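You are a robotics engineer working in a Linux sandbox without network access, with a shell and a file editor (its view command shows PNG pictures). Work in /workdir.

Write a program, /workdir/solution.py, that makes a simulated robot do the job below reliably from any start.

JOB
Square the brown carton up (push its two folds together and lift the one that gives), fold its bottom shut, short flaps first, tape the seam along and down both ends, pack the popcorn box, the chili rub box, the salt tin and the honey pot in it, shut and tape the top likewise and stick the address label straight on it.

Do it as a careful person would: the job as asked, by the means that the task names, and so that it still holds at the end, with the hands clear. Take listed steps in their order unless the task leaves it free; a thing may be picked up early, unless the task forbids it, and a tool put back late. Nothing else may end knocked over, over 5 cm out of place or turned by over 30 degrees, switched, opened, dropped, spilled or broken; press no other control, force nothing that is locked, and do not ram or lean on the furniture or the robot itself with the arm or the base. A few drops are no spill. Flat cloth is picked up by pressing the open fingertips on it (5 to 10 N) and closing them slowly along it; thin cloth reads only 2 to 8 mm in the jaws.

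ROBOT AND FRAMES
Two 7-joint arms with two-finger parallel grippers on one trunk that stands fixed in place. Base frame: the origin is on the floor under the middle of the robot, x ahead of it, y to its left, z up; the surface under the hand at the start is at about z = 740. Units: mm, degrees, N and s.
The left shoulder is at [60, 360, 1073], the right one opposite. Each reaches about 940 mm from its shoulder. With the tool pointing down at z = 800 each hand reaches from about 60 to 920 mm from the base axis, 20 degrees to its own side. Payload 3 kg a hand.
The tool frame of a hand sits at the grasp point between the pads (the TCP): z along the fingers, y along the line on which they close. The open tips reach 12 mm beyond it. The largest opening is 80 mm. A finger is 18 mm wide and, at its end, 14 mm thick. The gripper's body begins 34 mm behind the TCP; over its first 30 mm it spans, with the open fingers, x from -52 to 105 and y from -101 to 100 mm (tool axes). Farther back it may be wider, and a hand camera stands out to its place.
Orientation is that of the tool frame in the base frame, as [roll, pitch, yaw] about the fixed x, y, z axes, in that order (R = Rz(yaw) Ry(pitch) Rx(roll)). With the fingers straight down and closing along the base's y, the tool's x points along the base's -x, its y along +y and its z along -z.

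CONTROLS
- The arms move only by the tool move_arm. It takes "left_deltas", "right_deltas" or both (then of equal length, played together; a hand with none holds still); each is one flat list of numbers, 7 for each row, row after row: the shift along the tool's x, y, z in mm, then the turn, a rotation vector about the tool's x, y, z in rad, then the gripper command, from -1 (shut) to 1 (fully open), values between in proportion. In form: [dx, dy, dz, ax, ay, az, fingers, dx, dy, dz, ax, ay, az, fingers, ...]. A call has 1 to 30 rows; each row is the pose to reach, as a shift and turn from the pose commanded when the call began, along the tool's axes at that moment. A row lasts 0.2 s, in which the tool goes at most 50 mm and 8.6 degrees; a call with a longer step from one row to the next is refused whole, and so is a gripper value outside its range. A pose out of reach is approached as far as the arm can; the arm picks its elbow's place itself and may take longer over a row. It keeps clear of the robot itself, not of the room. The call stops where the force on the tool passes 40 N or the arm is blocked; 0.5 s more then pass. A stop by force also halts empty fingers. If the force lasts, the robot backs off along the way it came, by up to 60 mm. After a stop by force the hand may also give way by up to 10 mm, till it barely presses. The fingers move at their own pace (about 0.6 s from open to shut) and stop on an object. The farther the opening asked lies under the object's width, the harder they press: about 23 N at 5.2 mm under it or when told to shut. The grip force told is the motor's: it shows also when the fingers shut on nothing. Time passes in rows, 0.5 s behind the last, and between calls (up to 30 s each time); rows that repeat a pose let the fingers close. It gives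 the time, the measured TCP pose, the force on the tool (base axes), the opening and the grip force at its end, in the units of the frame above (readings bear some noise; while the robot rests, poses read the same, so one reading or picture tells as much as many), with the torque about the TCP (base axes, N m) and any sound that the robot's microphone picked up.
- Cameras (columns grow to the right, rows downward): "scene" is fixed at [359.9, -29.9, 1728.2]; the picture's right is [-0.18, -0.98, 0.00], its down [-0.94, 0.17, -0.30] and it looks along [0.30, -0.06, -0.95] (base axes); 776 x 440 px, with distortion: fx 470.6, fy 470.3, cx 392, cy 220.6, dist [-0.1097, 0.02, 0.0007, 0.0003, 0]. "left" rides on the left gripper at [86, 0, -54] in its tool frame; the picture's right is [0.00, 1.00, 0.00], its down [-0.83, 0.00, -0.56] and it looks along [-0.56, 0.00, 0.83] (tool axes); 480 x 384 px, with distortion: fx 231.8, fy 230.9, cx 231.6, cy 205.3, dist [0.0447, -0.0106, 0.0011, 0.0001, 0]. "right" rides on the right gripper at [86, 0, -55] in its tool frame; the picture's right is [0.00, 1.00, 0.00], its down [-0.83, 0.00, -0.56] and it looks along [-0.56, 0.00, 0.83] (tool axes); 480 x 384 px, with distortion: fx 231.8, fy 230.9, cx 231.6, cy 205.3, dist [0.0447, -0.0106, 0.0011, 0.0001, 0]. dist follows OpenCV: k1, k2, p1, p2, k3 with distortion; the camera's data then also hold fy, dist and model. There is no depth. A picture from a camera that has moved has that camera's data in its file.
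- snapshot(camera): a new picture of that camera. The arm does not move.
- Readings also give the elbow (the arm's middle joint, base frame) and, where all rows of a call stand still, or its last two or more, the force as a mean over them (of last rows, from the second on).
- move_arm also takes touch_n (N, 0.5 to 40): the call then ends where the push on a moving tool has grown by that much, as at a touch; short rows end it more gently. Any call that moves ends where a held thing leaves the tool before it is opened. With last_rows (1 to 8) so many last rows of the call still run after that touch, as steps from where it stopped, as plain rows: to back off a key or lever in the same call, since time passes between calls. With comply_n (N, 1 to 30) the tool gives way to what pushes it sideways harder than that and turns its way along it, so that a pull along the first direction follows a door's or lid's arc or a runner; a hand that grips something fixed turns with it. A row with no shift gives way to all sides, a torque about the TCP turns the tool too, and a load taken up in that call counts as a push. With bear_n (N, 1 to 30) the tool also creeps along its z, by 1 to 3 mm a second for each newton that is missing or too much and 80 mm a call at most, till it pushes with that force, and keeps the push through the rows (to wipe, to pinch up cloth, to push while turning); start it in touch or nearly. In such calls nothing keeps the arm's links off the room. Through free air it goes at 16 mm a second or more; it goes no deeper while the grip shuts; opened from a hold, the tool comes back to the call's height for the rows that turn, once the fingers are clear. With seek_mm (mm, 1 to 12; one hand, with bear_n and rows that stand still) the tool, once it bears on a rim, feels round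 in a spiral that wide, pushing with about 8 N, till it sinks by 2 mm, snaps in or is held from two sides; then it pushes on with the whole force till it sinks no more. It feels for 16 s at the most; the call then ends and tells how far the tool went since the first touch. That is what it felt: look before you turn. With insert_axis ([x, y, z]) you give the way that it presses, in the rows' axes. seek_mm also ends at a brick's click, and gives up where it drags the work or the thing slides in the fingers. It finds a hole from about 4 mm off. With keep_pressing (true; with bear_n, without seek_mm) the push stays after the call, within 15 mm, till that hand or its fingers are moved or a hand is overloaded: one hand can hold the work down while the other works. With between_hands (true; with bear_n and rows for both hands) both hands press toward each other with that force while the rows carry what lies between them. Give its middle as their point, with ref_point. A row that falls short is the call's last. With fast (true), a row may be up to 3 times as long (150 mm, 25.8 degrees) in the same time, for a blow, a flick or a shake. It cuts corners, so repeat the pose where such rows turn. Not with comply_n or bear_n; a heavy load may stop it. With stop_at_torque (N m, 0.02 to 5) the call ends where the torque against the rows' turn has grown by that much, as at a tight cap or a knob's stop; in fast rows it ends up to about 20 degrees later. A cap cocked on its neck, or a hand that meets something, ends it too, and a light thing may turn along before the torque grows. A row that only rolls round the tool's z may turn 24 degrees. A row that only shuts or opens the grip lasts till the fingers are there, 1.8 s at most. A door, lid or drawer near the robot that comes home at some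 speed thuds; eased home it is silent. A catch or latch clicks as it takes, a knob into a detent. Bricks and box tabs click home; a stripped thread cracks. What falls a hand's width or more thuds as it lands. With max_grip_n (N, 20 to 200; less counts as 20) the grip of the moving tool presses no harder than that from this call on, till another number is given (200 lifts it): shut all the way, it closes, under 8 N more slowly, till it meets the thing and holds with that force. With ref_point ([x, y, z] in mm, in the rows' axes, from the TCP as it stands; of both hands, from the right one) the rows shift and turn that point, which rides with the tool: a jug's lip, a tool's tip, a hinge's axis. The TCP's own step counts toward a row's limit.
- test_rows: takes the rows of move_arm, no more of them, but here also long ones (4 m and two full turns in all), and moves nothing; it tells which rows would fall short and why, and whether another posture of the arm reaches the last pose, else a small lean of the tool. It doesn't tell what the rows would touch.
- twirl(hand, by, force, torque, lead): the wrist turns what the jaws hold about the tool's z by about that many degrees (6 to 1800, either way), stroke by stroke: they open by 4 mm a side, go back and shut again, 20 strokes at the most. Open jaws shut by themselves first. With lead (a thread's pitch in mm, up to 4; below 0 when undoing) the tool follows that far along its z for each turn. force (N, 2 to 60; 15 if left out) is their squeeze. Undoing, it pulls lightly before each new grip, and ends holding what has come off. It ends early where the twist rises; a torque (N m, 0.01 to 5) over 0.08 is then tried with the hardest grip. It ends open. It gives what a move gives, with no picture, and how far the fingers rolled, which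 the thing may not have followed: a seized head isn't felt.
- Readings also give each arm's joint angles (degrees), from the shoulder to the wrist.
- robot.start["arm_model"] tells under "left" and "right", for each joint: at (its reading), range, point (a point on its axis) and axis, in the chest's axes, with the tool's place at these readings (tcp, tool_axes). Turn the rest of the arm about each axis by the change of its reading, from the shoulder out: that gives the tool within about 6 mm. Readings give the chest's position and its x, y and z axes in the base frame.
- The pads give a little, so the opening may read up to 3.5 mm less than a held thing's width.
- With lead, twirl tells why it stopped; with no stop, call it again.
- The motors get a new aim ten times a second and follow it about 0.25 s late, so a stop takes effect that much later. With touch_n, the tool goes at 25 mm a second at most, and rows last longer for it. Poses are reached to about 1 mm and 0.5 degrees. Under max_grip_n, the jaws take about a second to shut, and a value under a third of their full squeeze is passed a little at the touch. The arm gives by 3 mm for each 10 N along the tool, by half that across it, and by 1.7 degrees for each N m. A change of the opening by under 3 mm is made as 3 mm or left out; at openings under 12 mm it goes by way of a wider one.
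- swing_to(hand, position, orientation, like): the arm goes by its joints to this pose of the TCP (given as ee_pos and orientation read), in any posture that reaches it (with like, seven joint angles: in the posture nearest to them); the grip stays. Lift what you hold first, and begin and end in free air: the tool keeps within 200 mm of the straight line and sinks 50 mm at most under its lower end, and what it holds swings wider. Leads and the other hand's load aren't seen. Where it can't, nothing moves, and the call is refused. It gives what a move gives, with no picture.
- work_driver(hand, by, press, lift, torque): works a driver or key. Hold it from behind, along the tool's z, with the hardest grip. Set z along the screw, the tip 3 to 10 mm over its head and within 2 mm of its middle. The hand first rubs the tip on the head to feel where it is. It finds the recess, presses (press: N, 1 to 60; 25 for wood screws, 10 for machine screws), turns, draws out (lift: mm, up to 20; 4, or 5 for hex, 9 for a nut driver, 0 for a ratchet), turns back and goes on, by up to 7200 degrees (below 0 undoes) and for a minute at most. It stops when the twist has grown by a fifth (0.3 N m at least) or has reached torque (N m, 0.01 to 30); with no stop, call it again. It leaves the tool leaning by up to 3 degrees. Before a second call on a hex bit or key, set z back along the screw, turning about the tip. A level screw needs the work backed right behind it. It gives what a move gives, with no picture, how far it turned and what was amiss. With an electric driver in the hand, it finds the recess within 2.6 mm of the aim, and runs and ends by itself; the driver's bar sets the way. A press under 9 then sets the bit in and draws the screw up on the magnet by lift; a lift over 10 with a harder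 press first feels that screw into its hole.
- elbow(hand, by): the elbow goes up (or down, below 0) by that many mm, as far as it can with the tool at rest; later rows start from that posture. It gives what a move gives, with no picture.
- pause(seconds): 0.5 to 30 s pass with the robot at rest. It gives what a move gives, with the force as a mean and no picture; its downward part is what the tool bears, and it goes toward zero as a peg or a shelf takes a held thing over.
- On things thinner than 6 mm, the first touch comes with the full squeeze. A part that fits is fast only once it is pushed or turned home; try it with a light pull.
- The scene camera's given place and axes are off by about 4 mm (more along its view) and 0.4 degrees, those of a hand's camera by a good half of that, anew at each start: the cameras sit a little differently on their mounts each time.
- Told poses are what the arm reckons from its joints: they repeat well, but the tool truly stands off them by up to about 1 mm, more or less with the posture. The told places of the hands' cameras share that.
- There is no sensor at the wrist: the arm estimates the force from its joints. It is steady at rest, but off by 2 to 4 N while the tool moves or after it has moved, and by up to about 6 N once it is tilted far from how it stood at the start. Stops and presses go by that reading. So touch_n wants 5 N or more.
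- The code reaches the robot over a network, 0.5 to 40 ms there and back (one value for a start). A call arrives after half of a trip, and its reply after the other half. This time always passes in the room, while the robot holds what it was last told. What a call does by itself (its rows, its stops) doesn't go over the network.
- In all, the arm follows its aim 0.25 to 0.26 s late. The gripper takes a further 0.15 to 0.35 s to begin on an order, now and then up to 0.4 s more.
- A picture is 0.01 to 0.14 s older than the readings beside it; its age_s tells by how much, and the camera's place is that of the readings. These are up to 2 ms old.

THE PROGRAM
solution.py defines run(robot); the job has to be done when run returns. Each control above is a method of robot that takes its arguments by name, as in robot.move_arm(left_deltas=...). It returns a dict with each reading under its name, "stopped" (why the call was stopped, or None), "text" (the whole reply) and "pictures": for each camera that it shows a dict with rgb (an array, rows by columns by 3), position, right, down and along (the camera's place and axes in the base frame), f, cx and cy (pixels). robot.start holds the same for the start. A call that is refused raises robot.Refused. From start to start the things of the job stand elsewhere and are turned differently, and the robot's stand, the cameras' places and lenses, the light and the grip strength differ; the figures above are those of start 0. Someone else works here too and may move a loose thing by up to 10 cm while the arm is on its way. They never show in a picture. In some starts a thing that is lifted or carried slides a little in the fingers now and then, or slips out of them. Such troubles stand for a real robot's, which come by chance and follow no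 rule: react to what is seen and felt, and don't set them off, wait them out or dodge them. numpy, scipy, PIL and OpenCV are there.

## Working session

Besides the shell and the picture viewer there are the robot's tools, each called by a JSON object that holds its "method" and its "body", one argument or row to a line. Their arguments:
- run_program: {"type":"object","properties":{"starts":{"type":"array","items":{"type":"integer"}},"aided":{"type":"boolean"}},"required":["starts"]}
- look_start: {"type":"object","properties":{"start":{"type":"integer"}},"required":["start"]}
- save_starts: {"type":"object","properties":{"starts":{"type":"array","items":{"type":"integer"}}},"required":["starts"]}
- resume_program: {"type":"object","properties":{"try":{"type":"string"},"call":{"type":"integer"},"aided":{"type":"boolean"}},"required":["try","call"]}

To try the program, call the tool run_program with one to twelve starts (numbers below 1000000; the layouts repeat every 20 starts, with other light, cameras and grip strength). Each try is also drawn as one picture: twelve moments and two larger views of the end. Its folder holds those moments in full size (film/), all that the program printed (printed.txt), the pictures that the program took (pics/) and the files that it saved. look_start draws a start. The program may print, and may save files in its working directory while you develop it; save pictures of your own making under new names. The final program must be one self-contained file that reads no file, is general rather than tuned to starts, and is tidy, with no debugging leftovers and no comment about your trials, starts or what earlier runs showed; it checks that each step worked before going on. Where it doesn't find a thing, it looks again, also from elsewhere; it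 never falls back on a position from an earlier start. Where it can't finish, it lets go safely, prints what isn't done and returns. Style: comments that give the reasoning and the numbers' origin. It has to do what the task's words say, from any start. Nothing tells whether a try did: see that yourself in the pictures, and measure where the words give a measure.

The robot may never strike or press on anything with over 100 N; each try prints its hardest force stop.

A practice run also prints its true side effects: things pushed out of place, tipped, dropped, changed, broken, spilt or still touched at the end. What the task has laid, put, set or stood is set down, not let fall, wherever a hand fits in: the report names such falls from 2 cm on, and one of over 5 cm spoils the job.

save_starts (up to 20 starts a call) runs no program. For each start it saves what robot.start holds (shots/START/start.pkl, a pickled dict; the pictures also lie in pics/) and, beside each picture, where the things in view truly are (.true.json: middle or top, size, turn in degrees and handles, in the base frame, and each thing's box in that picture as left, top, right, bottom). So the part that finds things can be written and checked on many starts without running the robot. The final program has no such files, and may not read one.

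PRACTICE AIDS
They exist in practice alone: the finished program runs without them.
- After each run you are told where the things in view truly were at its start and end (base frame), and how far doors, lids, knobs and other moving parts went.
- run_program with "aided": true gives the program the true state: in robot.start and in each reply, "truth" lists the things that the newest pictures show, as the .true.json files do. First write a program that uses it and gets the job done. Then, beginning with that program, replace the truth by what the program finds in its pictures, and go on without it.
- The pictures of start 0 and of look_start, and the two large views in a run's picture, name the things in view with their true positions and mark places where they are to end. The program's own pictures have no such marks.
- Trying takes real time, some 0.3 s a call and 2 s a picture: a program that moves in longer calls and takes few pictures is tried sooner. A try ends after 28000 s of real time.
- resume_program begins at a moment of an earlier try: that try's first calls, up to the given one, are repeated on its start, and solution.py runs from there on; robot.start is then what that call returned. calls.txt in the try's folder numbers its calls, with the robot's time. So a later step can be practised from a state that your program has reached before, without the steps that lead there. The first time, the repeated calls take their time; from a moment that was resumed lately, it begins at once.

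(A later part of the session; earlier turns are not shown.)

```bash
cd /workdir; cat src/b_see.py | head -420
```

```text
# ---------------------------------------------------------------------------- shapes
Thing = namedtuple("Thing", "xy yaw")
# The carton while it lies on a long wall: the middle of the left fold, the heading from there to
# the right fold, and the angle by which the ring of walls has opened (2 when flat, 90 when square).
Sleeve = namedtuple("Sleeve", "fold yaw ring")
Good = namedtuple("Good", "width depth height form colour")
Lying = namedtuple("Lying", "xy yaw floor good")
GOODS = {"popcorn box": Good(72, 50, 38, "box", "yellow"), "chili rub box": Good(72, 46, 32, "box", "red"),
         "salt tin": Good(53, 53, 40, "can", "purple"), "honey pot": Good(49, 49, 46, "can", "yellow")}
BOARD, FEEDER = TABLE + 12, TABLE + 75  # the tops of the goods' board and of the label's feeder
CARD = 3.5  # the card's thickness; the walls are 220 and 150 long and 106 high, the flaps 76 wide


class Box(namedtuple("Box", "centre heading skew short_flaps long_flaps bottom_up")):
    """The standing carton, heading along its seam. The angles of its upper flaps, (far, near) and
    (left, right), are 0 upright, 90 shut and below 0 when they hang out."""

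    @property
    def rim(self):
        """The height of the long flaps' creases. Bottom up, the carton stands on its top flaps."""
        return TABLE + 106 + (76.5 if self.bottom_up else 1.5)

    def is_at(self, centre, heading):
        return np.linalg.norm(self.centre - centre) < 12 and abs(self.heading - heading) < 4

    def gap(self, xy, overhang=0):
        """How far xy lies outside the walls, or outside long flaps that hang out by `overhang`."""
        local = point(xy - self.centre, 0) @ turned(Z, self.heading)
        return np.linalg.norm(np.maximum(abs(local[:2]) - (110, 75 + overhang), 0))


class Shape(namedtuple("Shape", "points runs swell panels paint")):
    """An outline in short pieces (middle, run, and half the sheet's thickness along its normal),
    the panels that may hide it (corner and two sides), and points that bear the thing's colour."""

    def join(self, *others):
        return Shape(*map(np.concatenate, zip(self, *others)))

    def painted(self, points):
        return self._replace(paint=np.array(points, float))

    def moved(self, axes, origin):
        panels = self.panels @ axes.T
        panels[:, 0] += origin
        return Shape(self.points @ axes.T + origin, self.runs @ axes.T, self.swell @ axes.T, panels,
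                     self.paint @ axes.T + origin)


def grid(xs, ys, zs):
    return np.array(list(product(xs, ys, zs)), float)


def sheets(panels, thickness=0.01, pieces=10):
    """Flat panels, each with its four edges."""
    panels = np.array(panels, float)
    corner, a, b = panels[:, 0], panels[:, 1], panels[:, 2]
    starts, edges = np.stack([corner, corner + a, corner + a + b, corner + b], 1), np.stack([a, b, -a, -b], 1)
    points = starts[:, :, None] + edges[:, :, None] * ((np.arange(pieces) + 0.5) / pieces)[:, None]
    normal = np.cross(a, b)
    swell = normal * thickness / 2 / np.linalg.norm(normal, axis=1, keepdims=True)
    return Shape(points.reshape(-1, 3), np.repeat(edges.reshape(-1, 3), pieces, 0) / pieces,
                 np.repeat(swell, 4 * pieces, 0), panels, np.zeros((0, 3)))


def line(corners, pieces=1):
    """An edge through the corners that hides nothing."""
    corners = np.array(corners, float)
    runs = np.diff(corners, axis=0) / pieces
    points = (corners[:-1, None] + runs[:, None] * (np.arange(pieces) + 0.5)[:, None]).reshape(-1, 3)
    return Shape(points, np.repeat(runs, pieces, 0), 0 * points + 0.005 * Z, np.zeros((0, 3, 3)), np.zeros((0, 3)))


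def circle(radius, step=10):
    return np.array([level(angle) for angle in range(0, 361, step)]) * radius


def sleeve_shape(ring):
    """Origin at the left fold, x along the wall that lies on the table. The flaps stand straight
    out; the short ones are hinged a card's thickness nearer, and 2 mm slots part them all."""
    short, long = 150 * (X * cs(ring) + Z * sn(ring)), 220 * X
    panels, corner = [], point((0, 0), TABLE + 3.5)
    for side, end in ((short, 126), (long, 129.5), (-short, 126), (-long, 129.5)):
        along = unit(side)
        middle = corner + np.cross(along, Y) * CARD / 2
        panels.append((middle - 53 * Y, side, 106 * Y))
        panels += [(middle + 2 * along + 53 * y, side - 4 * along, (end - 53) * y) for y in (Y, -Y)]
        corner = corner + side
    return sheets(panels, CARD)


def box_shape(rim, skew, left, right, far, near):
    """Origin under the middle, x along the long walls; `skew` is how far it is out of square."""
    short, long = 150 * level(90 + skew), 220 * X
    panels, corner = [], point(-(short + long) / 2, TABLE)
    for side, angle, hinge in zip((long, short, -long, -short), (right, far, left, near), (rim, rim - CARD) * 2):
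        along = unit(side)
        inward = np.cross(Z, along)
        middle = corner - inward * CARD / 2
        panels.append((middle, side, Z * (hinge - TABLE)))
        panels.append((point(middle, hinge) + 2 * along, side - 4 * along, 76 * (Z * cs(angle) + inward * sn(angle))))
        corner = corner + side
    return sheets(panels, CARD)


def gun_shape():
    """The tape gun lying on its side: the red handle's top, the red hub and the roll round it.
    Origin at the place to grip, which is as near to the roll as the fingers fit; x toward the head."""
    hub = np.array([74.5, 29.0, 795.0])
    handle = sheets([((-113, -10.3, 783), 128 * X, 20.6 * Y)]).painted(grid((-95, -50, -5), (-7, 0, 7), [783]))
    return handle.join(line(hub + circle(37)).painted(hub + circle(26, 40)), line(hub + circle(54)))


def good_shape(good, floor):
    """y along its width, where the jaws are to close. A "roll" is a can on its side."""
    half = np.array([good.depth, good.width, good.height]) / 2
    middle = Z * (floor + half[2])
    if good.form == "can":
        lid = middle + Z * half[2]
        return line(lid + circle(half[0])).painted(lid + circle(0.8 * half[0], 30))
    a, b, up = np.diag(2 * half)
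    if good.form == "roll":
        arc = circle(half[0])[:19, [0, 2, 1]]
        ends = [line(middle + side * b / 2 + arc) for side in (1, -1)]
        paint = middle + grid((-0.8, 0, 0.8), (-0.8, 0, 0.8), [0]) * half
        return sheets([(middle - (a + b) / 2, a, b)]).join(*ends).painted(paint)
    foot = middle - half
    walls = sheets([(foot, a, up), (foot + b, a, up), (foot, b, up), (foot + a, b, up)], pieces=4)
    paint = middle + grid((-1, 1), (-1, -0.4, 0.4, 1), (-1, 1)) * (half - 3)  # the print is in the middle
    return sheets([(foot + up, a, b)]).join(walls).painted(paint)


def tipped(good):
    """The good lying on its side."""
    if good.form == "box":
        return good._replace(depth=good.height, height=good.depth)
    return good._replace(width=good.height, height=good.width, form="roll")


def label_shape(height):
    return sheets([((-57, -38, height), 114 * X, 76 * Y)]).painted(grid((-48, 0, 48), (-32, 0, 32), [height]))


def pads_shape():
    """The black pads of the open fingers as the hand's own camera sees them, in the tool frame."""
    left, right = (line([(7.4, y * 40.5, 10.6), (7.4, y * 50.5, 10.6), (7.4, y * 50.5, -4.7)], 5).join(
        line([(7.4, y * 49.5, -4.7), (-10.2, y * 49.5, -4.7), (-10.2, y * 41, -4.7)], 5)) for y in (1, -1))
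    return left.join(right)


# ---------------------------------------------------------------------------- seeing
# Card and table may be equally bright, so edges are sought in brightness and in two colour contrasts:
# a fine one that parts one brown from another, and red against blue. They are mixed from logarithms,
# whose steps do not depend on exposure or colour cast.
TONES = np.array([[1 / 3, 1 / 3, 1 / 3], [3.6, -5, 1.4], [1, 0, -1]], np.float32)
DIRECTIONS = 12
# Hue, its spread and the least saturation of the gun and the chili rub, the popcorn and the honey,
# the salt tin, and the tape.
COLOURS = {"red": (4, 13, 0.52), "yellow": (42, 19, 0.66), "purple": (290, 55, 0.25), "orange": (30, 12, 0.62)}


class View:
    """A picture without its distortion, and how clear an edge of each direction is at each pixel."""

    def __init__(self, picture):
        camera = np.array([[picture["f"], 0, picture["cx"]], [0, picture["fy"], picture["cy"]], [0, 0, 1]])
        rgb, distortion = np.asarray(picture["rgb"], np.float32), np.array(picture["dist"], float)
        self.size = np.array(rgb.shape[1::-1])
        maps = cv2.initUndistortRectifyMap(camera, distortion, None, camera, self.size, cv2.CV_32FC1)
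        rgb = cv2.remap(rgb, *maps, cv2.INTER_LINEAR, borderMode=cv2.BORDER_REPLICATE)
        self.eye = np.array(picture["position"], float)
        self.lens = camera @ np.array([picture[axis] for axis in ("right", "down", "along")])
        tones = cv2.GaussianBlur(np.log(rgb + 16) @ TONES.T, (0, 0), 0.8)
        slope_x, slope_y = (cv2.Sobel(tones, -1, *order) / 8 for order in ((1, 0), (0, 1)))
        column, row = np.meshgrid(np.arange(-5, 6), np.arange(-5, 6))
        edges = []
        for angle in np.arange(DIRECTIONS) * 180 / DIRECTIONS:
            # Averaging along the edge quiets grain and print. Steps saturate from 6 % a pixel on, so
            # that a faint edge of card counts beside a bold one, and only what stands out is kept.
            c, s = float(cs(angle)), float(sn(angle))
            stroke = np.exp(-((column * c + row * s) / 4.5) ** 2 - ((row * c - column * s) / 0.6) ** 2)
            step = cv2.filter2D(slope_y * c - slope_x * s, -1, stroke / stroke.sum())
            step = np.sqrt(np.einsum("ijk,ijk->ij", step, step))
            step = step / (step + 0.06)
            edges.append(step - cv2.blur(step, (13, 13)))
        self.edges = np.array(edges)
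        self.edges[:, (0, -1)] = self.edges[:, :, (0, -1)] = 0
        self.wide_edges = np.array([cv2.dilate(edge, np.ones((3, 3))) for edge in self.edges])
        hue, saturation, value = cv2.split(cv2.cvtColor(cv2.GaussianBlur(rgb, (0, 0), 1.2) / 255, cv2.COLOR_RGB2HSV))
        self.masks = {colour: (abs((hue - middle + 180) % 360 - 180) < spread) & (saturation > least) & (value > 0.1)
                      for colour, (middle, spread, least) in COLOURS.items()}
        self.masks["white"] = (saturation < 0.25) & (value > 0.45)

    def in_frame(self, origin, axes):
        """The same view, taking points of another frame."""
        view = copy(self)
        view.eye, view.lens = (self.eye - origin) @ axes, self.lens @ axes
        return view

    def pixels(self, points):
        ray = (points - self.eye) @ self.lens.T
        return ray[..., :2] / np.maximum(ray[..., 2:], 1)

    def index(self, pixels):
        column, row = np.moveaxis(np.clip(np.rint(pixels), 0, self.size - 1).astype(int), -1, 0)
        return row, column

    def shows(self, colour, points):
        return self.masks[colour][self.index(self.pixels(points))]

    def outline(self, shape):
        """The pieces in sight: their numbers, their offset to the sheet's contour, their run in pixels."""
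        normal = np.cross(shape.panels[:, 1], shape.panels[:, 2])
        normal /= np.linalg.norm(normal, axis=1, keepdims=True)
        to_panel = np.linalg.inv(np.stack([shape.panels[:, 1], shape.panels[:, 2], normal], 1))
        local = (np.vstack([shape.points, self.eye]) - shape.panels[:, :1]) @ to_panel
        there, eye = local[:, :-1], local[:, -1:]
        behind = there[..., 2] * np.sign(eye[..., 2]) < -CARD
        through = there + (eye - there) * (abs(there[..., 2:]) / (abs(there[..., 2:]) + abs(eye[..., 2:]) + 1e-9))
        seen = np.flatnonzero(~(behind & (abs(through[..., :2] - 0.5) < 0.51).all(-1)).any(0))
        # Of the two faces of a thick sheet, the one that bounds it in the picture gives the edge.
        points, runs, swell = shape.points[seen], shape.runs[seen], shape.swell[seen]
        sight = points - self.eye
        side = -np.sign(np.sum(sight * swell, 1) * np.sum(sight * np.cross(runs, swell), 1))
        return seen, swell * side[:, None], self.pixels(points + runs / 2) - self.pixels(points - runs / 2)


def direction(runs):
    return np.rint(np.arctan2(runs[:, 1], runs[:, 0]) / np.pi * DIRECTIONS).astype(int) % DIRECTIONS


class Fit:
    """Lays shape(values) on the edges of some views. The first two values are x and y."""

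    def __init__(self, views, shape, colour=None):
        self.views, self.shape, self.colour = views, shape, colour

    def paint(self, shape, shifts=np.zeros((1, 1, 3))):
        """For each shift, the share of the painted points that show the colour."""
        return np.mean([view.shows(self.colour, shape.paint + shifts).mean(1) for view in self.views], axis=0)

    def score(self, values, shifts=np.zeros((1, 1, 3))):
        """For each shift, the outline's length weighted by how clear its edges are. Pieces on no
        edge (under 0.07) count against it. A panel seen edge on counts less, as all its edges
        fall on the one line of its crease."""
        shape, total, length = self.shape(values), np.zeros(len(shifts)), 0
        paint = self.paint(shape, shifts) if self.colour else total.copy()
        hopeful = paint >= paint.max() / 2
        for view in self.views:
            seen, swell, runs = view.outline(shape)
            sight, normal = shape.points[seen] - view.eye, shape.swell[seen]
            facing = abs(np.sum(sight * normal, 1)) / np.linalg.norm(sight, axis=1) / np.linalg.norm(normal, axis=1)
            lengths = np.linalg.norm(runs, axis=1) * np.minimum(1, facing / 0.15)
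            row, column = view.index(view.pixels(shape.points[seen] + swell + shifts[hopeful]))
            total[hopeful] += (view.wide_edges[direction(runs), row, column] - 0.07) @ lengths
            length += lengths.sum()
        return np.where(hopeful, total + 0.3 * paint * length, -np.inf)

    def search(self, values, number, choices, reach=0, step=1):
        """The best of the choices for one of the values, each tried on a grid of places."""
        offsets = np.arange(-reach, reach + step / 2, step)
        shifts = np.stack(np.meshgrid(offsets, offsets, [0]), -1).reshape(-1, 1, 3)
        tries = np.tile(values, (len(choices), 1))
        tries[:, number] = choices
        scores = np.array([self.score(each, shifts) for each in tries])
        best, shift = np.unravel_index(scores.argmax(), scores.shape)
        tries[best, :2] += shifts[shift, 0, :2]
        return tries[best]

    def place(self, values, reach, step, turn, turn_step):
        """The best place and yaw (the third value) on a grid round the given ones."""
        return self.search(values, 2, values[2] + np.arange(-turn, turn + 1, turn_step), reach, step)

    def refine(self, values, reaches=(4, 3, 2, 2)):
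        """Gauss-Newton steps toward the nearest clear edges within so many pixels. Returns the
        values and the support: the share of the outline that lies on an edge."""
        for reach in reaches:
            shape, nudged = self.shape(values), [self.shape(values + d) for d in np.eye(len(values)) * 0.5]
            offsets = np.arange(-reach, reach + 0.1, 0.25)
            normal, gain, found, whole = 0.02 * np.eye(len(values)), 0, 0, 1e-9
            for view in self.views:
                seen, swell, runs = view.outline(shape)
                lengths = np.linalg.norm(runs, axis=1) + 1e-9
                across = runs[:, ::-1] * (-1, 1) / lengths[:, None]
                pixels = view.pixels(shape.points[seen] + swell)
                column, row = np.moveaxis(pixels[:, None] + offsets[:, None] * across[:, None], -1, 0)
                clear = map_coordinates(view.edges, (direction(runs)[:, None] + 0 * row, row, column), order=1)
                gap = offsets[(clear - 0.04 * (offsets / reach) ** 2).argmax(1)]
                on_edge = (clear.max(1) > 0.08) & (abs(gap) < reach)
                weight = lengths * on_edge * np.minimum(clear.max(1), 0.25) / (1 + (2 * gap / reach) ** 2)
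                moves = np.array([view.pixels(each.points[seen] + swell) - pixels for each in nudged])
                slopes = 2 * np.sum(moves * across, 2)
                normal += (slopes * weight) @ slopes.T
                gain += (slopes * weight) @ gap
                found += lengths @ on_edge
                whole += lengths @ ((pixels > 0) & (pixels < view.size)).all(1)
            values = values + np.linalg.solve(normal, gain)
        return values, found / whole


def lying(model):
    """shape(values) for a model on the table: x, y, yaw, and then the model's own values."""
    return lambda values: model(*values[3:]).moved(turned(Z, values[2]), point(values, 0))


class Sight:
    """Finds the things of the job in the hand cameras' pictures, or gives None."""

    def __init__(self, robot, arms):
        self.robot, self.arms = robot, arms
        self.mount_error = {}

    def picture(self, hand):
        return self.robot.snapshot(camera=hand)["pictures"][hand]

    def view(self, hand):
        """A camera sits a few mm off its told place. The first picture with open jaws shows by how
        much, as the pads' place on the hand is known."""
        view, (tcp, axes) = View(self.picture(hand)), self.arms.pose(hand)
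        if hand not in self.mount_error and self.arms.width(hand) > 79:
            fit = Fit([view.in_frame(tcp, axes)], lambda shift: pads_shape().moved(np.eye(3), shift))
            shift, support = fit.refine(fit.place(np.zeros(3), 8, 1, 8, 1))
            if support > 0.9:
                self.mount_error[hand] = shift
        view.eye -= axes @ self.mount_error.get(hand, np.zeros(3))
        return view

    def carton(self, fit, guess, turn, rings, flaps=()):
        """The better of a search near the guess and one 120 mm round it, as far as someone may
        have moved it. The angles are tried one after the other. Many of the carton's edges are
        too faint to see, so a good half of them will do."""
        near, far = fit.place(guess, 16, 4, 9, 3), fit.place(guess, 120, 6, turn, 4)
        fits = []
        for values in [near] + [far] * bool(abs(far - near).max() > 8):
            for reach, step in ((16, 4), (4, 2)):
                values = fit.place(fit.search(values, 3, rings, reach, step), reach, step, step * 2, step / 2)
                for number, angles in enumerate(flaps, 4):
                    values = fit.search(values, number, angles)
            fits.append(fit.refine(values))
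        values, support = max(fits, key=lambda each: fit.score(each[0])[0])
        return values if support > 0.55 else None

    def sleeve(self, views, expected):
        guess = np.array([*expected.fold, expected.yaw, expected.ring], float)
        values = self.carton(Fit(views, lying(sleeve_shape)), guess, 36, range(2, 120, 3))
        return None if values is None else Sleeve(values[:2], *values[2:])

    def box(self, views, expected):
        """Flaps that lie under others, or under tape, are taken to be shut."""
        free = 0 if min(expected.long_flaps) > 80 else 2 if min(expected.long_flaps) > 30 else 4
        shut = (90,) * (4 - free)
        flaps = (*expected.long_flaps, *expected.short_flaps)[:free]
        guess = np.array([*expected.centre, expected.heading, expected.skew, *flaps], float)
        long, short = range(-90, 91, 5), range(-20, 111, 5)
        values = self.carton(Fit(views, lying(lambda *angles: box_shape(expected.rim, *angles, *shut))), guess,
                             20, range(-36, 37, 3), (long, long, short, short)[:free])
        if values is None:
            return None
        flaps = (*values[4:], *shut)
        return Box(values[:2], values[2], values[3], flaps[2:], flaps[:2], expected.bottom_up)

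    def thing(self, views, shape, colour, expected, reach, turn):
        """The best place for a coloured shape, and its merit: 1 if all edges and all the colour are there."""
        fit = Fit(views, lying(lambda: shape), colour)
        values = fit.place(np.array([*expected.xy, expected.yaw], float), reach, 4, turn, 5)
        values, support = fit.refine(fit.place(values, 4, 1, min(turn, 4), 1), (3, 2, 2))
        merit = 0.7 * support + 0.3 * fit.paint(fit.shape(values))[0]
        return Thing(values[:2], values[2] if turn else expected.yaw), merit

    def gun(self, views, expected):
        """Near where it is expected, or else, as after a fall, farther off and turned any way."""
        for reach, turn in ((140, 30), (260, 180)):
            gun, merit = self.thing(views, gun_shape(), "red", expected, reach, turn)
            if merit > 0.78:
                return gun
        return None

    def gun_sag(self):
        """By how many degrees the held gun's head has sunk about the line on which the jaws close.
        The camera looks down on the handle's tail, whose sides it sees as those of a rounded bar."""
        view = self.view("right").in_frame(*self.arms.pose("right"))

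        def clearness(sag, shift):
            axes = turned(Y, sag)
            half = 12.9 / np.sqrt(1 - (17.5 / (view.eye @ axes[:, 2])) ** 2)
            tail = np.linspace(45, 90 - 2.2 * sag, 30)
            edges = (view.pixels(grid(tail, [shift + y], [0]) @ axes.T) for y in (half, -half))
            return sum(view.edges[(direction(edge[-1:] - edge[:1]), *view.index(edge))].mean() for edge in edges)

        return max(product(np.arange(-3, 19, 0.25), np.arange(-1.5, 1.6, 0.25)), key=lambda each: clearness(*each))[0]

    def good(self, views, name, expected, reach):
        """On the board or the table, upright or on its side: the more usual way wins a tie."""
        found = []
        for doubt, good, floor in ((0, GOODS[name], BOARD), (0.03, GOODS[name], TABLE),
                                   (0.05, tipped(GOODS[name]), BOARD), (0.08, tipped(GOODS[name]), TABLE)):
            turn = 0 if good.form == "can" else 90
            thing, merit = self.thing(views, good_shape(good, floor), good.colour, expected, reach, turn)
            found.append((merit - doubt, Lying(*thing, floor, good)))
        merit, best = max(found, key=lambda each: each[0])
        return best if merit > 0.72 else None

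    def still_there(self, views, expected):
        """The fingers hide some of it, so it only has to fit there about as well as anywhere near."""
        shape = good_shape(expected.good, expected.floor)
        here, elsewhere = (self.thing(views, shape, expected.good.colour, expected, reach, 0)[1] for reach in (0, 60))
        return here > max(0.6, elsewhere - 0.07)

    def label(self, views, expected, height):
        label, merit = self.thing(views, label_shape(height), "white", expected, 140, 35)
        return label if merit > 0.78 else None
```

```bash
cd /workdir; sed -n 1,380p src/c_job.py
```

```text
# ---------------------------------------------------------------------------- places
# The table's near edge is at x = 480 and the leaflet's stand at x = 870; the label's feeder and the
# goods stand left of y = -30. With its fingers down a hand reaches about 800 mm from its shoulder.
LEFT_SHOULDER = np.array([60.0, 360.0])
SQUARING = Sleeve(np.array([560.0, -203.0]), -60.0, 2.0)  # each hand reaches its fold, and the ring has room
# Standing, the carton is as near to the left arm as the table's edge and the feeder allow.
STAND_AT, PACK_AT, TAPE_AT = np.array([595.0, -215.0]), np.array([600.0, -240.0]), np.array([602.0, -215.0])
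FOLD_HEADING = 55.0  # each arm reaches one short flap, and the left one reaches inside
TAPE_HEADING = 10.0  # the right arm reaches the far end with the gun
FLIP_AT = np.array([620.0, -340.0])  # hands that lie level beside the carton clear the feeder
CLEAR_OF_GOODS = np.array([600.0, -420.0])
GUN_REST = Thing(np.array([585.0, -712.0]), 0.0)  # right of all that the carton and the hands sweep
GUN_HIGH = {"right": (np.array([520.0, -560.0, 1100.0]), DOWN)}
GUN_LYING, GUN_CARRIED = TABLE + 29, TABLE + 75  # heights of the handle's middle; the roll is 58 thick
ROLLER = (-180.5, -32.5, 0)  # the axis of the gun's roller (radius 12) in the frame of the hand that holds it
RIGHT_ASIDE = {"right": (np.array([600.0, -560.0, 1050.0]), leaning(-Y, 0))}
REST = {"right": (RIGHT_ASIDE["right"], (-21, 6, 0, 114, 0, 60, -110)),
        "left": ((np.array([540.0, 50.0, 1100.0]), leaning(Y, 0)), (-20, 10, 0, 115, 0, 55, -105))}
# The hand with its camera is 202 by 161 and only just fits the carton, with its jaws along the seam.
# So the goods go in one row across the middle: the boxes side by side, the cans on top of them.
# grip_offset (toward the camera) and grip_depth place the TCP on the good. The leans are what the
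# arm needs to reach; `across` is the TCP's place right of the seam, `floor` what the good rests on.
Packing = namedtuple("Packing", "grip_offset grip_depth pick_lean place_lean across floor")
PACKING = {"popcorn box": Packing(-4, 8, 12, 22, 38, TABLE + 7), "chili rub box": Packing(11, 7, 18, 21, 7, TABLE + 7),
           "salt tin": Packing(0, 12, 15, 20, 42, TABLE + 45), "honey pot": Packing(0, 12, 12, 12, -8, TABLE + 39)}


class Seam:
    """Poses for taping. `along` runs from the far end (-110) to the near one (110), the way that the
    gun goes, and `up` from the top of the shut flaps."""

    def __init__(self, box):
        self.top, self.run, self.left = point(box.centre, box.rim + 2), -level(box.heading), level(box.heading + 90)
        self.roller, self.sag = np.array(ROLLER, float), 0

    def hold_both(self, along, up):
        """One finger of the open left hand on each flap, the wrist leaning away from the gun."""
        axes = frame(-Z * cs(20) - self.run * sn(20), self.run)
        return {"left": placed(OUTER_EDGE, self.top + self.run * along + Z * up, axes)}

    def hold_side(self, up, outward=0):
        """Both fingers on the left flap near its crease, beside the gun's way."""
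        where = self.top + self.left * (60 + outward) + self.run * outward + Z * up
        return {"left": placed(OUTER_EDGE, where, leaning(self.left, 30))}

    def gun(self, along, up, tilt, aside=0):
        """The roller's axis there, the handle leaning by `tilt` from upright the way it goes."""
        axes = frame(self.left, Z * cs(tilt) + self.run * sn(tilt))
        where, axes = placed(self.roller, self.top + self.run * along - self.left * aside + Z * up, axes)
        return {"right": (where, axes @ turned(Y, -self.sag))}


def seek(look):
    """Calls look(offset) for one viewpoint after the other till it finds the thing."""
    for offset in ((0, 0), (-40, -70), (50, 60), (80, -100), (-50, 110)):
        found = look(np.array(offset, float))
        if found:
            return found
    return None


# ---------------------------------------------------------------------------- the job
class Job:
    def __init__(self, robot):
        self.arms = Arms(robot)
        self.sight = Sight(robot, self.arms)
        # Where to look first: the carton lies ahead of the robot and the gun on its right.
        self.sleeve = Sleeve(np.array([660.0, -90.0]), -97.0, 2.0)
        self.gun = Thing(np.array([620.0, -570.0]), 0.0)
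        self.box = self.gun_home = self.views = None
        self.gun_held = self.taped = self.label_carried = False
        self.good_held = self.good_lost_at = None
        self.missed_grips = 0

    # ------------------------------------------------------------------ looking
    def watch(self, target):
        """Views from both hands, one on each side of the target, which between them see all four
        walls. It also turns both elbows outward, so that the arms keep clear of each other."""
        to_shoulder = point(LEFT_SHOULDER, target[2]) - target - 135 * Y
        target = target + unit(to_shoulder) * max(0, np.linalg.norm(to_shoulder) - 775)
        with suppress(OutOfReach):
            self.arms.go({hand: (target + 135 * side + 290 * Z, leaning(side, 12)) for hand, side in sides(Y)},
                         jaws={"left": 80, "right": 80})
        for hand, wanted in (("left", 42), ("right", -40)):
            joints = self.arms.joints(hand)
            if abs(joints[0] - wanted) > 15:  # joints 1 and 3, turned against each other, move only the elbow
                like = joints + (wanted - joints[0]) * np.array([1, 0, -1, 0, 0, 0, 0])
                self.arms.swing(hand, self.arms.aim[hand], like)
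        self.views = [self.sight.view(hand) for hand in HANDS]
        return self.views

    def see_sleeve(self, **change):
        expected = self.sleeve._replace(**change)
        middle = Z * (TABLE + 75 * sn(expected.ring)) + level(expected.yaw) * (110 + 75 * cs(expected.ring))
        sleeve = seek(lambda by: self.sight.sleeve(self.watch(point(expected.fold + by, 0) + middle),
                                                   expected._replace(fold=expected.fold + by)))
        check(sleeve, "the carton is not to be seen")
        self.sleeve = sleeve
        return sleeve

    def see_box(self, **change):
        expected = self.box._replace(**change)
        box = seek(lambda by: self.sight.box(self.watch(point(expected.centre + by, expected.rim + 10)),
                                             expected._replace(centre=expected.centre + by)))
        check(box, "the carton is not to be seen")
        self.box = box
        return box

    def see_thing(self, hand, viewpoint, find, expected):
        def look(by):
            with suppress(OutOfReach):
                self.arms.go({hand: (viewpoint[0] + point(by, 0), viewpoint[1])}, jaws={hand: 80})
            self.views = [self.sight.view(hand)]
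            return find(self.views, expected._replace(xy=expected.xy + by))

        return seek(look)

    # ------------------------------------------------------------------ the tape gun
    @staticmethod
    def at_gun(place, z):
        return {"right": (point(place.xy, z), leaning(-level(place.yaw), 0))}

    def see_gun(self):
        gun = self.see_thing("right", (point(self.gun.xy, 1000), DOWN), self.sight.gun, self.gun)
        check(gun, "the tape gun is not to be seen")
        self.gun = gun._replace(yaw=(gun.yaw + 180) % 360 - 180)
        return self.gun

    def take_gun(self):
        """Looks once more from close by, and takes it by its handle, which is 22 thick."""
        arms = self.arms
        arms.go(self.at_gun(self.gun, 1000), self.at_gun(self.gun, 870), jaws={"right": 60})
        gun = self.sight.gun([self.sight.view("right")], self.gun)
        check(gun and np.linalg.norm(gun.xy - self.gun.xy) < 25, "the tape gun is no longer under the hand")
        arms.go(self.at_gun(gun, 820), step=15)
        check(not arms.go(self.at_gun(gun, GUN_LYING), step=5, touch_n=8), "the fingers have met something at the gun")
        check(17 < arms.grip("right", 0) < 26, "the tape gun's handle is not in the jaws")
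        self.gun, self.gun_held = gun, True
        arms.go(self.at_gun(gun, GUN_CARRIED), step=20)

    def lay_gun(self, place):
        arms = self.arms
        height = min(1000, arms.aim["right"][0][2])
        arms.go(self.at_gun(place, height), self.at_gun(place, GUN_LYING + 16), step=25)
        arms.go(self.at_gun(place, GUN_LYING), step=5)
        arms.grip("right", 60)
        self.gun, self.gun_held = place, False
        arms.shift(right=140 * Z)

    def move_gun(self, place):
        """Sees to it that the gun lies there. Where it is first seen is its home."""
        for _ in range(3):
            gun = self.see_gun()
            self.gun_home = self.gun_home or gun
            if np.linalg.norm(gun.xy - place.xy) < 15 and abs(gun.yaw - place.yaw) < 8:
                return
            self.take_gun()
            self.arms.go(self.at_gun(place._replace(yaw=gun.yaw), GUN_CARRIED), step=25)
            self.lay_gun(place)
        raise Trouble("the tape gun does not stay where it is laid")

    # ------------------------------------------------------------------ squaring up
    def drag_sleeve(self):
        """Slides the flat carton, 370 long and 7 to 12 high, under the tips of both hands. They
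        hold card much better than the table does, so 7 N on each is enough."""
        arms, sleeve = self.arms, self.sleeve
        middle = point(sleeve.fold, TABLE) + 180 * level(sleeve.yaw)
        goal = point(SQUARING.fold, TABLE) + 180 * level(SQUARING.yaw)

        def both(k, up):
            u = level(sleeve.yaw + (SQUARING.yaw - sleeve.yaw) * k)
            centre, near = middle + (goal - middle) * k + Z * up, np.cross(u, Z)
            return {"left": placed(INNER_EDGE, centre - 110 * u + 35 * near + 9.5 * Z, reaching(-45, 12)),
                    "right": placed(OUTER_EDGE, centre + 150 * u + 12.5 * Z, leaning(level(-110), 5))}

        arms.go(both(0, 60), jaws={"left": 0, "right": 0})
        up = arms.feel(lambda up: both(0, up), (10, -1, -2.5, -4, -5.5, -7),
                       lambda: (arms.force("left") + arms.force("right"))[2] / 2, 7)
        check(up is not None, "the flat carton is not under the fingers")
        arms.go(*[both(k / 6, up) for k in range(1, 7)], step=12, turn=3)
        arms.go(both(1, 120))

    def pop_sleeve(self):
        """Pushes the folds together with the upright sides of the fingers. At 25 N the right fold
        sticks to them and can be lifted on its arc, while the squeeze is eased."""
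        arms, sleeve = self.arms, self.sleeve
        u, fold = level(sleeve.yaw), point(sleeve.fold, TABLE)

        def both(ring, squeeze, up=0, up_left=0):
            far = fold + u * (221 + 150 * cs(ring) - squeeze) + Z * (2 + 150 * (sn(ring) - sn(2)) + up)
            return {"left": placed(INNER_EDGE, fold + u * (squeeze - 1) + Z * (1.5 + up_left), leaning(-u, 0)),
                    "right": placed(OUTER_EDGE, far, leaning(-u, 0))}

        arms.go(both(2, -15, 120, 120), jaws={"left": 50, "right": 50})
        arms.go(both(2, -15), step=20)
        squeeze = arms.feel(lambda s: both(2, s), (-6, *range(4, 28, 2)),
                            lambda: (arms.force("right") - arms.force("left")) @ u / 2, 25)
        check(squeeze is not None, "the folds give no resistance")
        arms.go(*[both(ring, squeeze * k, -3) for ring, k in
                  ((5, 1), (10, 0.93), (20, 0.6), (30, 0.33), (40, 0.2), (47, 0.13))], rows=3)
        arms.go(both(30, 0), both(15, -4), both(10, -20), both(10, -20, 100, 100), rows=2)

    def overbend_sleeve(self):
        """The left fingers stop the left fold while the right fold, cradled between the open right
        fingers, is led on to 130 degrees (the ring ends at 135). From there it springs back to about 80."""
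        arms, sleeve = self.arms, self.sleeve
        u, fold = level(sleeve.yaw), point(sleeve.fold, TABLE)

        def stop(ring, inward, up=0):
            inward += min(0, 70 * cs(ring) / sn(ring) - 26.5)  # the hand's body gives way to the rising wall
            return {"left": placed(INNER_EDGE, fold + u * (inward - 1) + Z * (6.2 + up), leaning(-u, 15))}

        def cradle(ring, outward, up=0):
            axes = frame(-u * sn(12) - Z * cs(12), np.cross(u, Z))
            drop = 80 * sn(12)  # the outer finger hangs so far below the one that lies on the upper wall
            along = 221 + 150 * cs(ring) + outward + np.clip(-drop * cs(ring) / sn(ring), 0, 10)
            return {"right": placed((0, -40, 12), fold + u * along + Z * (7 + 150 * sn(ring) - drop + up), axes)}

        first = max(12, sleeve.ring - 3)
        arms.go({**stop(first, -12, 100), **cradle(first, 15, 100)}, jaws={"left": 50, "right": 80})
        arms.go({**stop(first, -12, 1), **cradle(first, 15)}, step=15)
        arms.go({**stop(first, 2), **cradle(first, -2, 1)}, step=3)
        arms.go(*[{**stop(ring, 2), **cradle(ring, -2, 1)} for ring in np.linspace(first, 92, 22)])
        # Past upright, the right hand presses the carton on the table, and the left one makes room.
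        arms.go(cradle(92, -2, -8), step=2)
        arms.go(stop(92, -10, 15), step=8)
        arms.go(stop(92, -20, 80), stop(92, -60, 140), stop(92, -200, 250))
        arms.go(*[cradle(ring, -2, -8) for ring in np.linspace(92, 130, 14)])
        arms.wait(4)
        arms.go(*[cradle(ring, 0, up) for ring, up in ((125, -6), (115, -6), (105, -4), (95, 0), (85, 6), (75, 15))],
                rows=2)
        arms.go(cradle(75, 30, 100))

    def stand_sleeve(self):
        """The bottom faces the robot. Takes its right short flap, tips the carton up over the edges
        of its top flaps and tows it round. Squeezing it instead would shear the loose ring."""
        arms, sleeve = self.arms, self.sleeve
        u, away = level(sleeve.yaw), level(sleeve.yaw + 90)
        wall = u * cs(sleeve.ring) + Z * sn(sleeve.ring)
        centre = point(sleeve.fold, TABLE + 2) + 110 * u + 75 * wall
        pinch = centre + 110 * u - 109 * away  # 17 in from the flap's edge
        axes = frame(away * sn(65) - wall * cs(65), -away - wall)  # so the hand clears the table before and after
        arms.go({"left": (np.array([520.0, 100.0, 1120.0]), leaning(Y, 0)),
                 "right": (pinch - 70 * axes[:, 2] + 200 * Z, axes)}, jaws={"right": 40})
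        arms.go({"right": (pinch - 70 * axes[:, 2] + 40 * Z, axes)}, {"right": (pinch - 45 * axes[:, 2], axes)})
        arms.go({"right": (pinch, axes)}, step=12)
        check(1 < arms.grip("right", 0) < 7, "the flap is not in the jaws")

        def tipping(tilt, xy):
            turn = turned(-u, tilt)
            height = (75 * sn(sleeve.ring) + 3) * cs(tilt) + 129 * sn(tilt) + 1  # the lowest edge skims the table
            return {"right": (point(xy, TABLE + height) + turn @ (pinch - centre), turn @ axes)}

        upright = np.array([620.0, -280.0])
        arms.go(*[tipping(90 * k, centre[:2] + (upright - centre[:2]) * k) for k in np.linspace(0, 1, 16)[1:]])
        start, upright_axes = arms.aim["right"]
        yaw = FOLD_HEADING - 180 - sleeve.yaw

        def towed(k):  # standing free, the ring settles at about 78 degrees
            at = point(upright + (STAND_AT - upright) * k, start[2]) + 111.5 * level(sleeve.yaw + yaw * k)
            return {"right": (at, turned(Z, (yaw + 78 - sleeve.ring) * k) @ upright_axes)}

        arms.go(*[towed(k) for k in np.linspace(0, 1, 13)[1:]])
        self.box = Box(STAND_AT, FOLD_HEADING, -12.0, (0, 0), (0, 0), True)
        arms.grip("right", 40)
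        arms.shift(right=-60 * arms.aim["right"][1][:, 2] + 40 * Z)

    # ------------------------------------------------------------------ flaps
    def fold_short_flaps(self):
        """One finger of each hand leads its flap down into the carton, to 150 degrees. Held there
        for 12 s the flaps stay level, and between the long walls they keep the carton square."""
        arms, box = self.arms, self.box
        centre, across = point(box.centre, box.rim - 4), level(box.heading + 90)

        def both(inward, up, lean):
            station = {}
            for hand, end in sides(level(box.heading)):
                axes = frame(-end * sn(lean) - Z * cs(lean), across)
                finger = (0, -40 * np.sign(axes[:, 1] @ end), 12)
                station[hand] = placed(finger, centre + end * (109 - inward) + Z * up, axes)
            return station

        arms.go(both(-30, 130, 20), jaws={"left": 80, "right": 80})
        arms.go(both(-30, 40, 20), step=20)
        arms.go(*[both(*at) for at in ((5, 38, 20), (25, 28, 20), (32, 12, 18), (32, 0, 15), (26, -26, 8),
                                       (17, -36, 6))], rows=3)
        arms.wait(12)
        arms.go(both(26, -26, 8), both(32, 0, 15), both(32, 45, 20), both(10, 130, 20), rows=2)

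    def push_long_flaps(self, angle, lean, outward=0, up=0):
        """The fingers' sides on the flaps' free edges, at this angle or, if more, at a flap's own."""
        box, station = self.box, {}
        for (hand, side), flap in zip(sides(level(box.heading + 90)), box.long_flaps):
            at = max(angle, min(flap, 0))
            edge = point(box.centre, box.rim) + side * (78.5 - 76 * sn(at) + outward) + Z * (76 * cs(at) + up)
            station[hand] = placed((-9, 0, -6), edge, leaning(side, lean))
        return station

    def press_long_flaps(self, inward, up):
        """The fingertips so far from the creases. Leaning by 40 degrees, the hands clear each other."""
        box = self.box
        return {hand: placed(INNER_EDGE, point(box.centre, box.rim + up) + side * (77 - inward), leaning(side, 40))
                for hand, side in sides(level(box.heading + 90))}

    def raise_long_flaps(self):
        """Brings flaps that hang out to 35 degrees past upright, from where they spring upright."""
        arms, push, press = self.arms, self.push_long_flaps, self.press_long_flaps
        arms.go(push(-90, 20, 18, 80), jaws={"left": 80, "right": 80})
        arms.go(push(-90, 20, 18), step=15)
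        arms.go(push(-70, 20), push(-55, 22), push(-40, 26), push(-20, 32), press(10, 55), press(32, 45), rows=3)
        arms.wait(3)
        arms.go(press(-30, 60), press(-50, 130), rows=2)

    def fold_long_flaps(self):
        """The short flaps keep these from being overbent. Held shut for 8 s they stay over half
        shut, which lets one hand press both of them down from above."""
        arms, push, press = self.arms, self.push_long_flaps, self.press_long_flaps
        arms.go(push(-90, 32, 20, 70), jaws={"left": 80, "right": 80})
        arms.go(push(-90, 32, 20), step=15)
        arms.go(*[press(*at) for at in ((10, 55), (28, 47), (42, 35), (50, 24), (52, 17), (52, 9))], rows=3)
        arms.wait(8)
        arms.go(press(30, 40), press(-30, 60), press(-40, 130), rows=2)

    def splay_long_flaps(self):
        """Holds the long flaps out at their end stop of 120 degrees, so that they stay at about 70
        and leave room for the wrist that packs."""
        arms, box = self.arms, self.box
        centre = point(box.centre, box.rim)

        def both(angle, up=0):
            station = {}
            for hand, side in sides(level(box.heading + 90)):
                axes = leaning(side, 20)
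                inner = -side * cs(angle) + Z * sn(angle)
                on_flap = centre + 77 * side + 55 * (side * sn(angle) + Z * cs(angle))
                station[hand] = placed(TIP, on_flap + inner * (1.5 + 9 * abs(inner @ axes[:, 0])) + Z * up, axes)
            return station

        arms.go(both(0, 90), jaws={"left": 80, "right": 80})
        arms.go(both(-22, 50), both(-22), rows=4)
        arms.go(*[both(angle) for angle in (*range(0, 124, 15), 124)], rows=2)
        arms.wait(8)
        arms.go(both(110), both(90), both(60, 10), both(60, 110), rows=2)

    # ------------------------------------------------------------------ moving the carton
    def flip_box(self):
        """Squeezes the carton between the fingertips with 13 N and rolls it over with both wrists.
        The tips hold only within 15 degrees of square on the wall, hence leans of 75 to 105."""
        arms, box = self.arms, self.box

        def both(xy, heading, up, half, lean, roll=0):
            # The tips press 25 below the walls' middle (869), so that the hands clear the table afterwards.
            across = level(heading + 90)
            turn, edge = turned(across, roll), np.sign(90.001 - lean)
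            return {hand: placed((-9 * edge, 0, 12), point(xy, 869 + up) + side * half + turn @ Z * (9 * edge - 25),
                                 turn @ leaning(side, lean)) for hand, side in sides(across)}

        # First it is slid to the right, to make room for the left hand beside the feeder.
        across = level(box.heading + 90)
        here = (box.centre + across[:2] * min(0, (FLIP_AT - box.centre) @ across[:2] + 20), box.heading)
        arms.go(both(box.centre, box.heading, 130, 110, 40), jaws={"left": 80, "right": 80})
        arms.go(both(box.centre, box.heading, 35, 95, 40), both(box.centre, box.heading, 35, 80, 40), step=30)
        arms.go(both(*here, 35, 80, 40), step=15)
        arms.go(both(*here, 25, 92, 45), both(*here, 0, 92, 75))
        half = arms.feel(lambda half: both(*here, 0, half, 75), (85, 77, 75, 73, 71, 69, 67),
                         lambda: (arms.force("left") - arms.force("right")) @ across / 2, 13)
        check(half is not None, "the carton is not between the hands")
        # Lifted by 90, its corners and flaps clear the table as it rolls.
        arms.go(*[both(here[0] + (FLIP_AT - here[0]) * k, box.heading * (1 - k), 90 * min(1, 2 * k), half,
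                       75 + 15 * max(0, 2 * k - 1)) for k in np.linspace(0, 1, 11)[1:]])
        arms.go(*[both(FLIP_AT, 0, 90, half, 90, roll) for roll in np.linspace(0, 180, 27)[1:]])
        self.box, self.taped = Box(FLIP_AT, 0.0, 0.0, (0, 0), (0, 0), False), False
        # With no flaps under it, it now stands 76 lower.
        arms.go(*[both(FLIP_AT, 0, 90 - 70 * k, half, 90 + 15 * k, 180) for k in np.linspace(0, 1, 6)[1:]])
        arms.go(both(FLIP_AT, 0, -66, half, 105, 180), step=18)
        arms.go(both(FLIP_AT, 0, -76, half, 105, 180), step=3)
        arms.go(both(FLIP_AT, 0, -76, 100, 105, 180), step=4)
        arms.go(both(FLIP_AT, 0, 10, 135, 105, 180))
```

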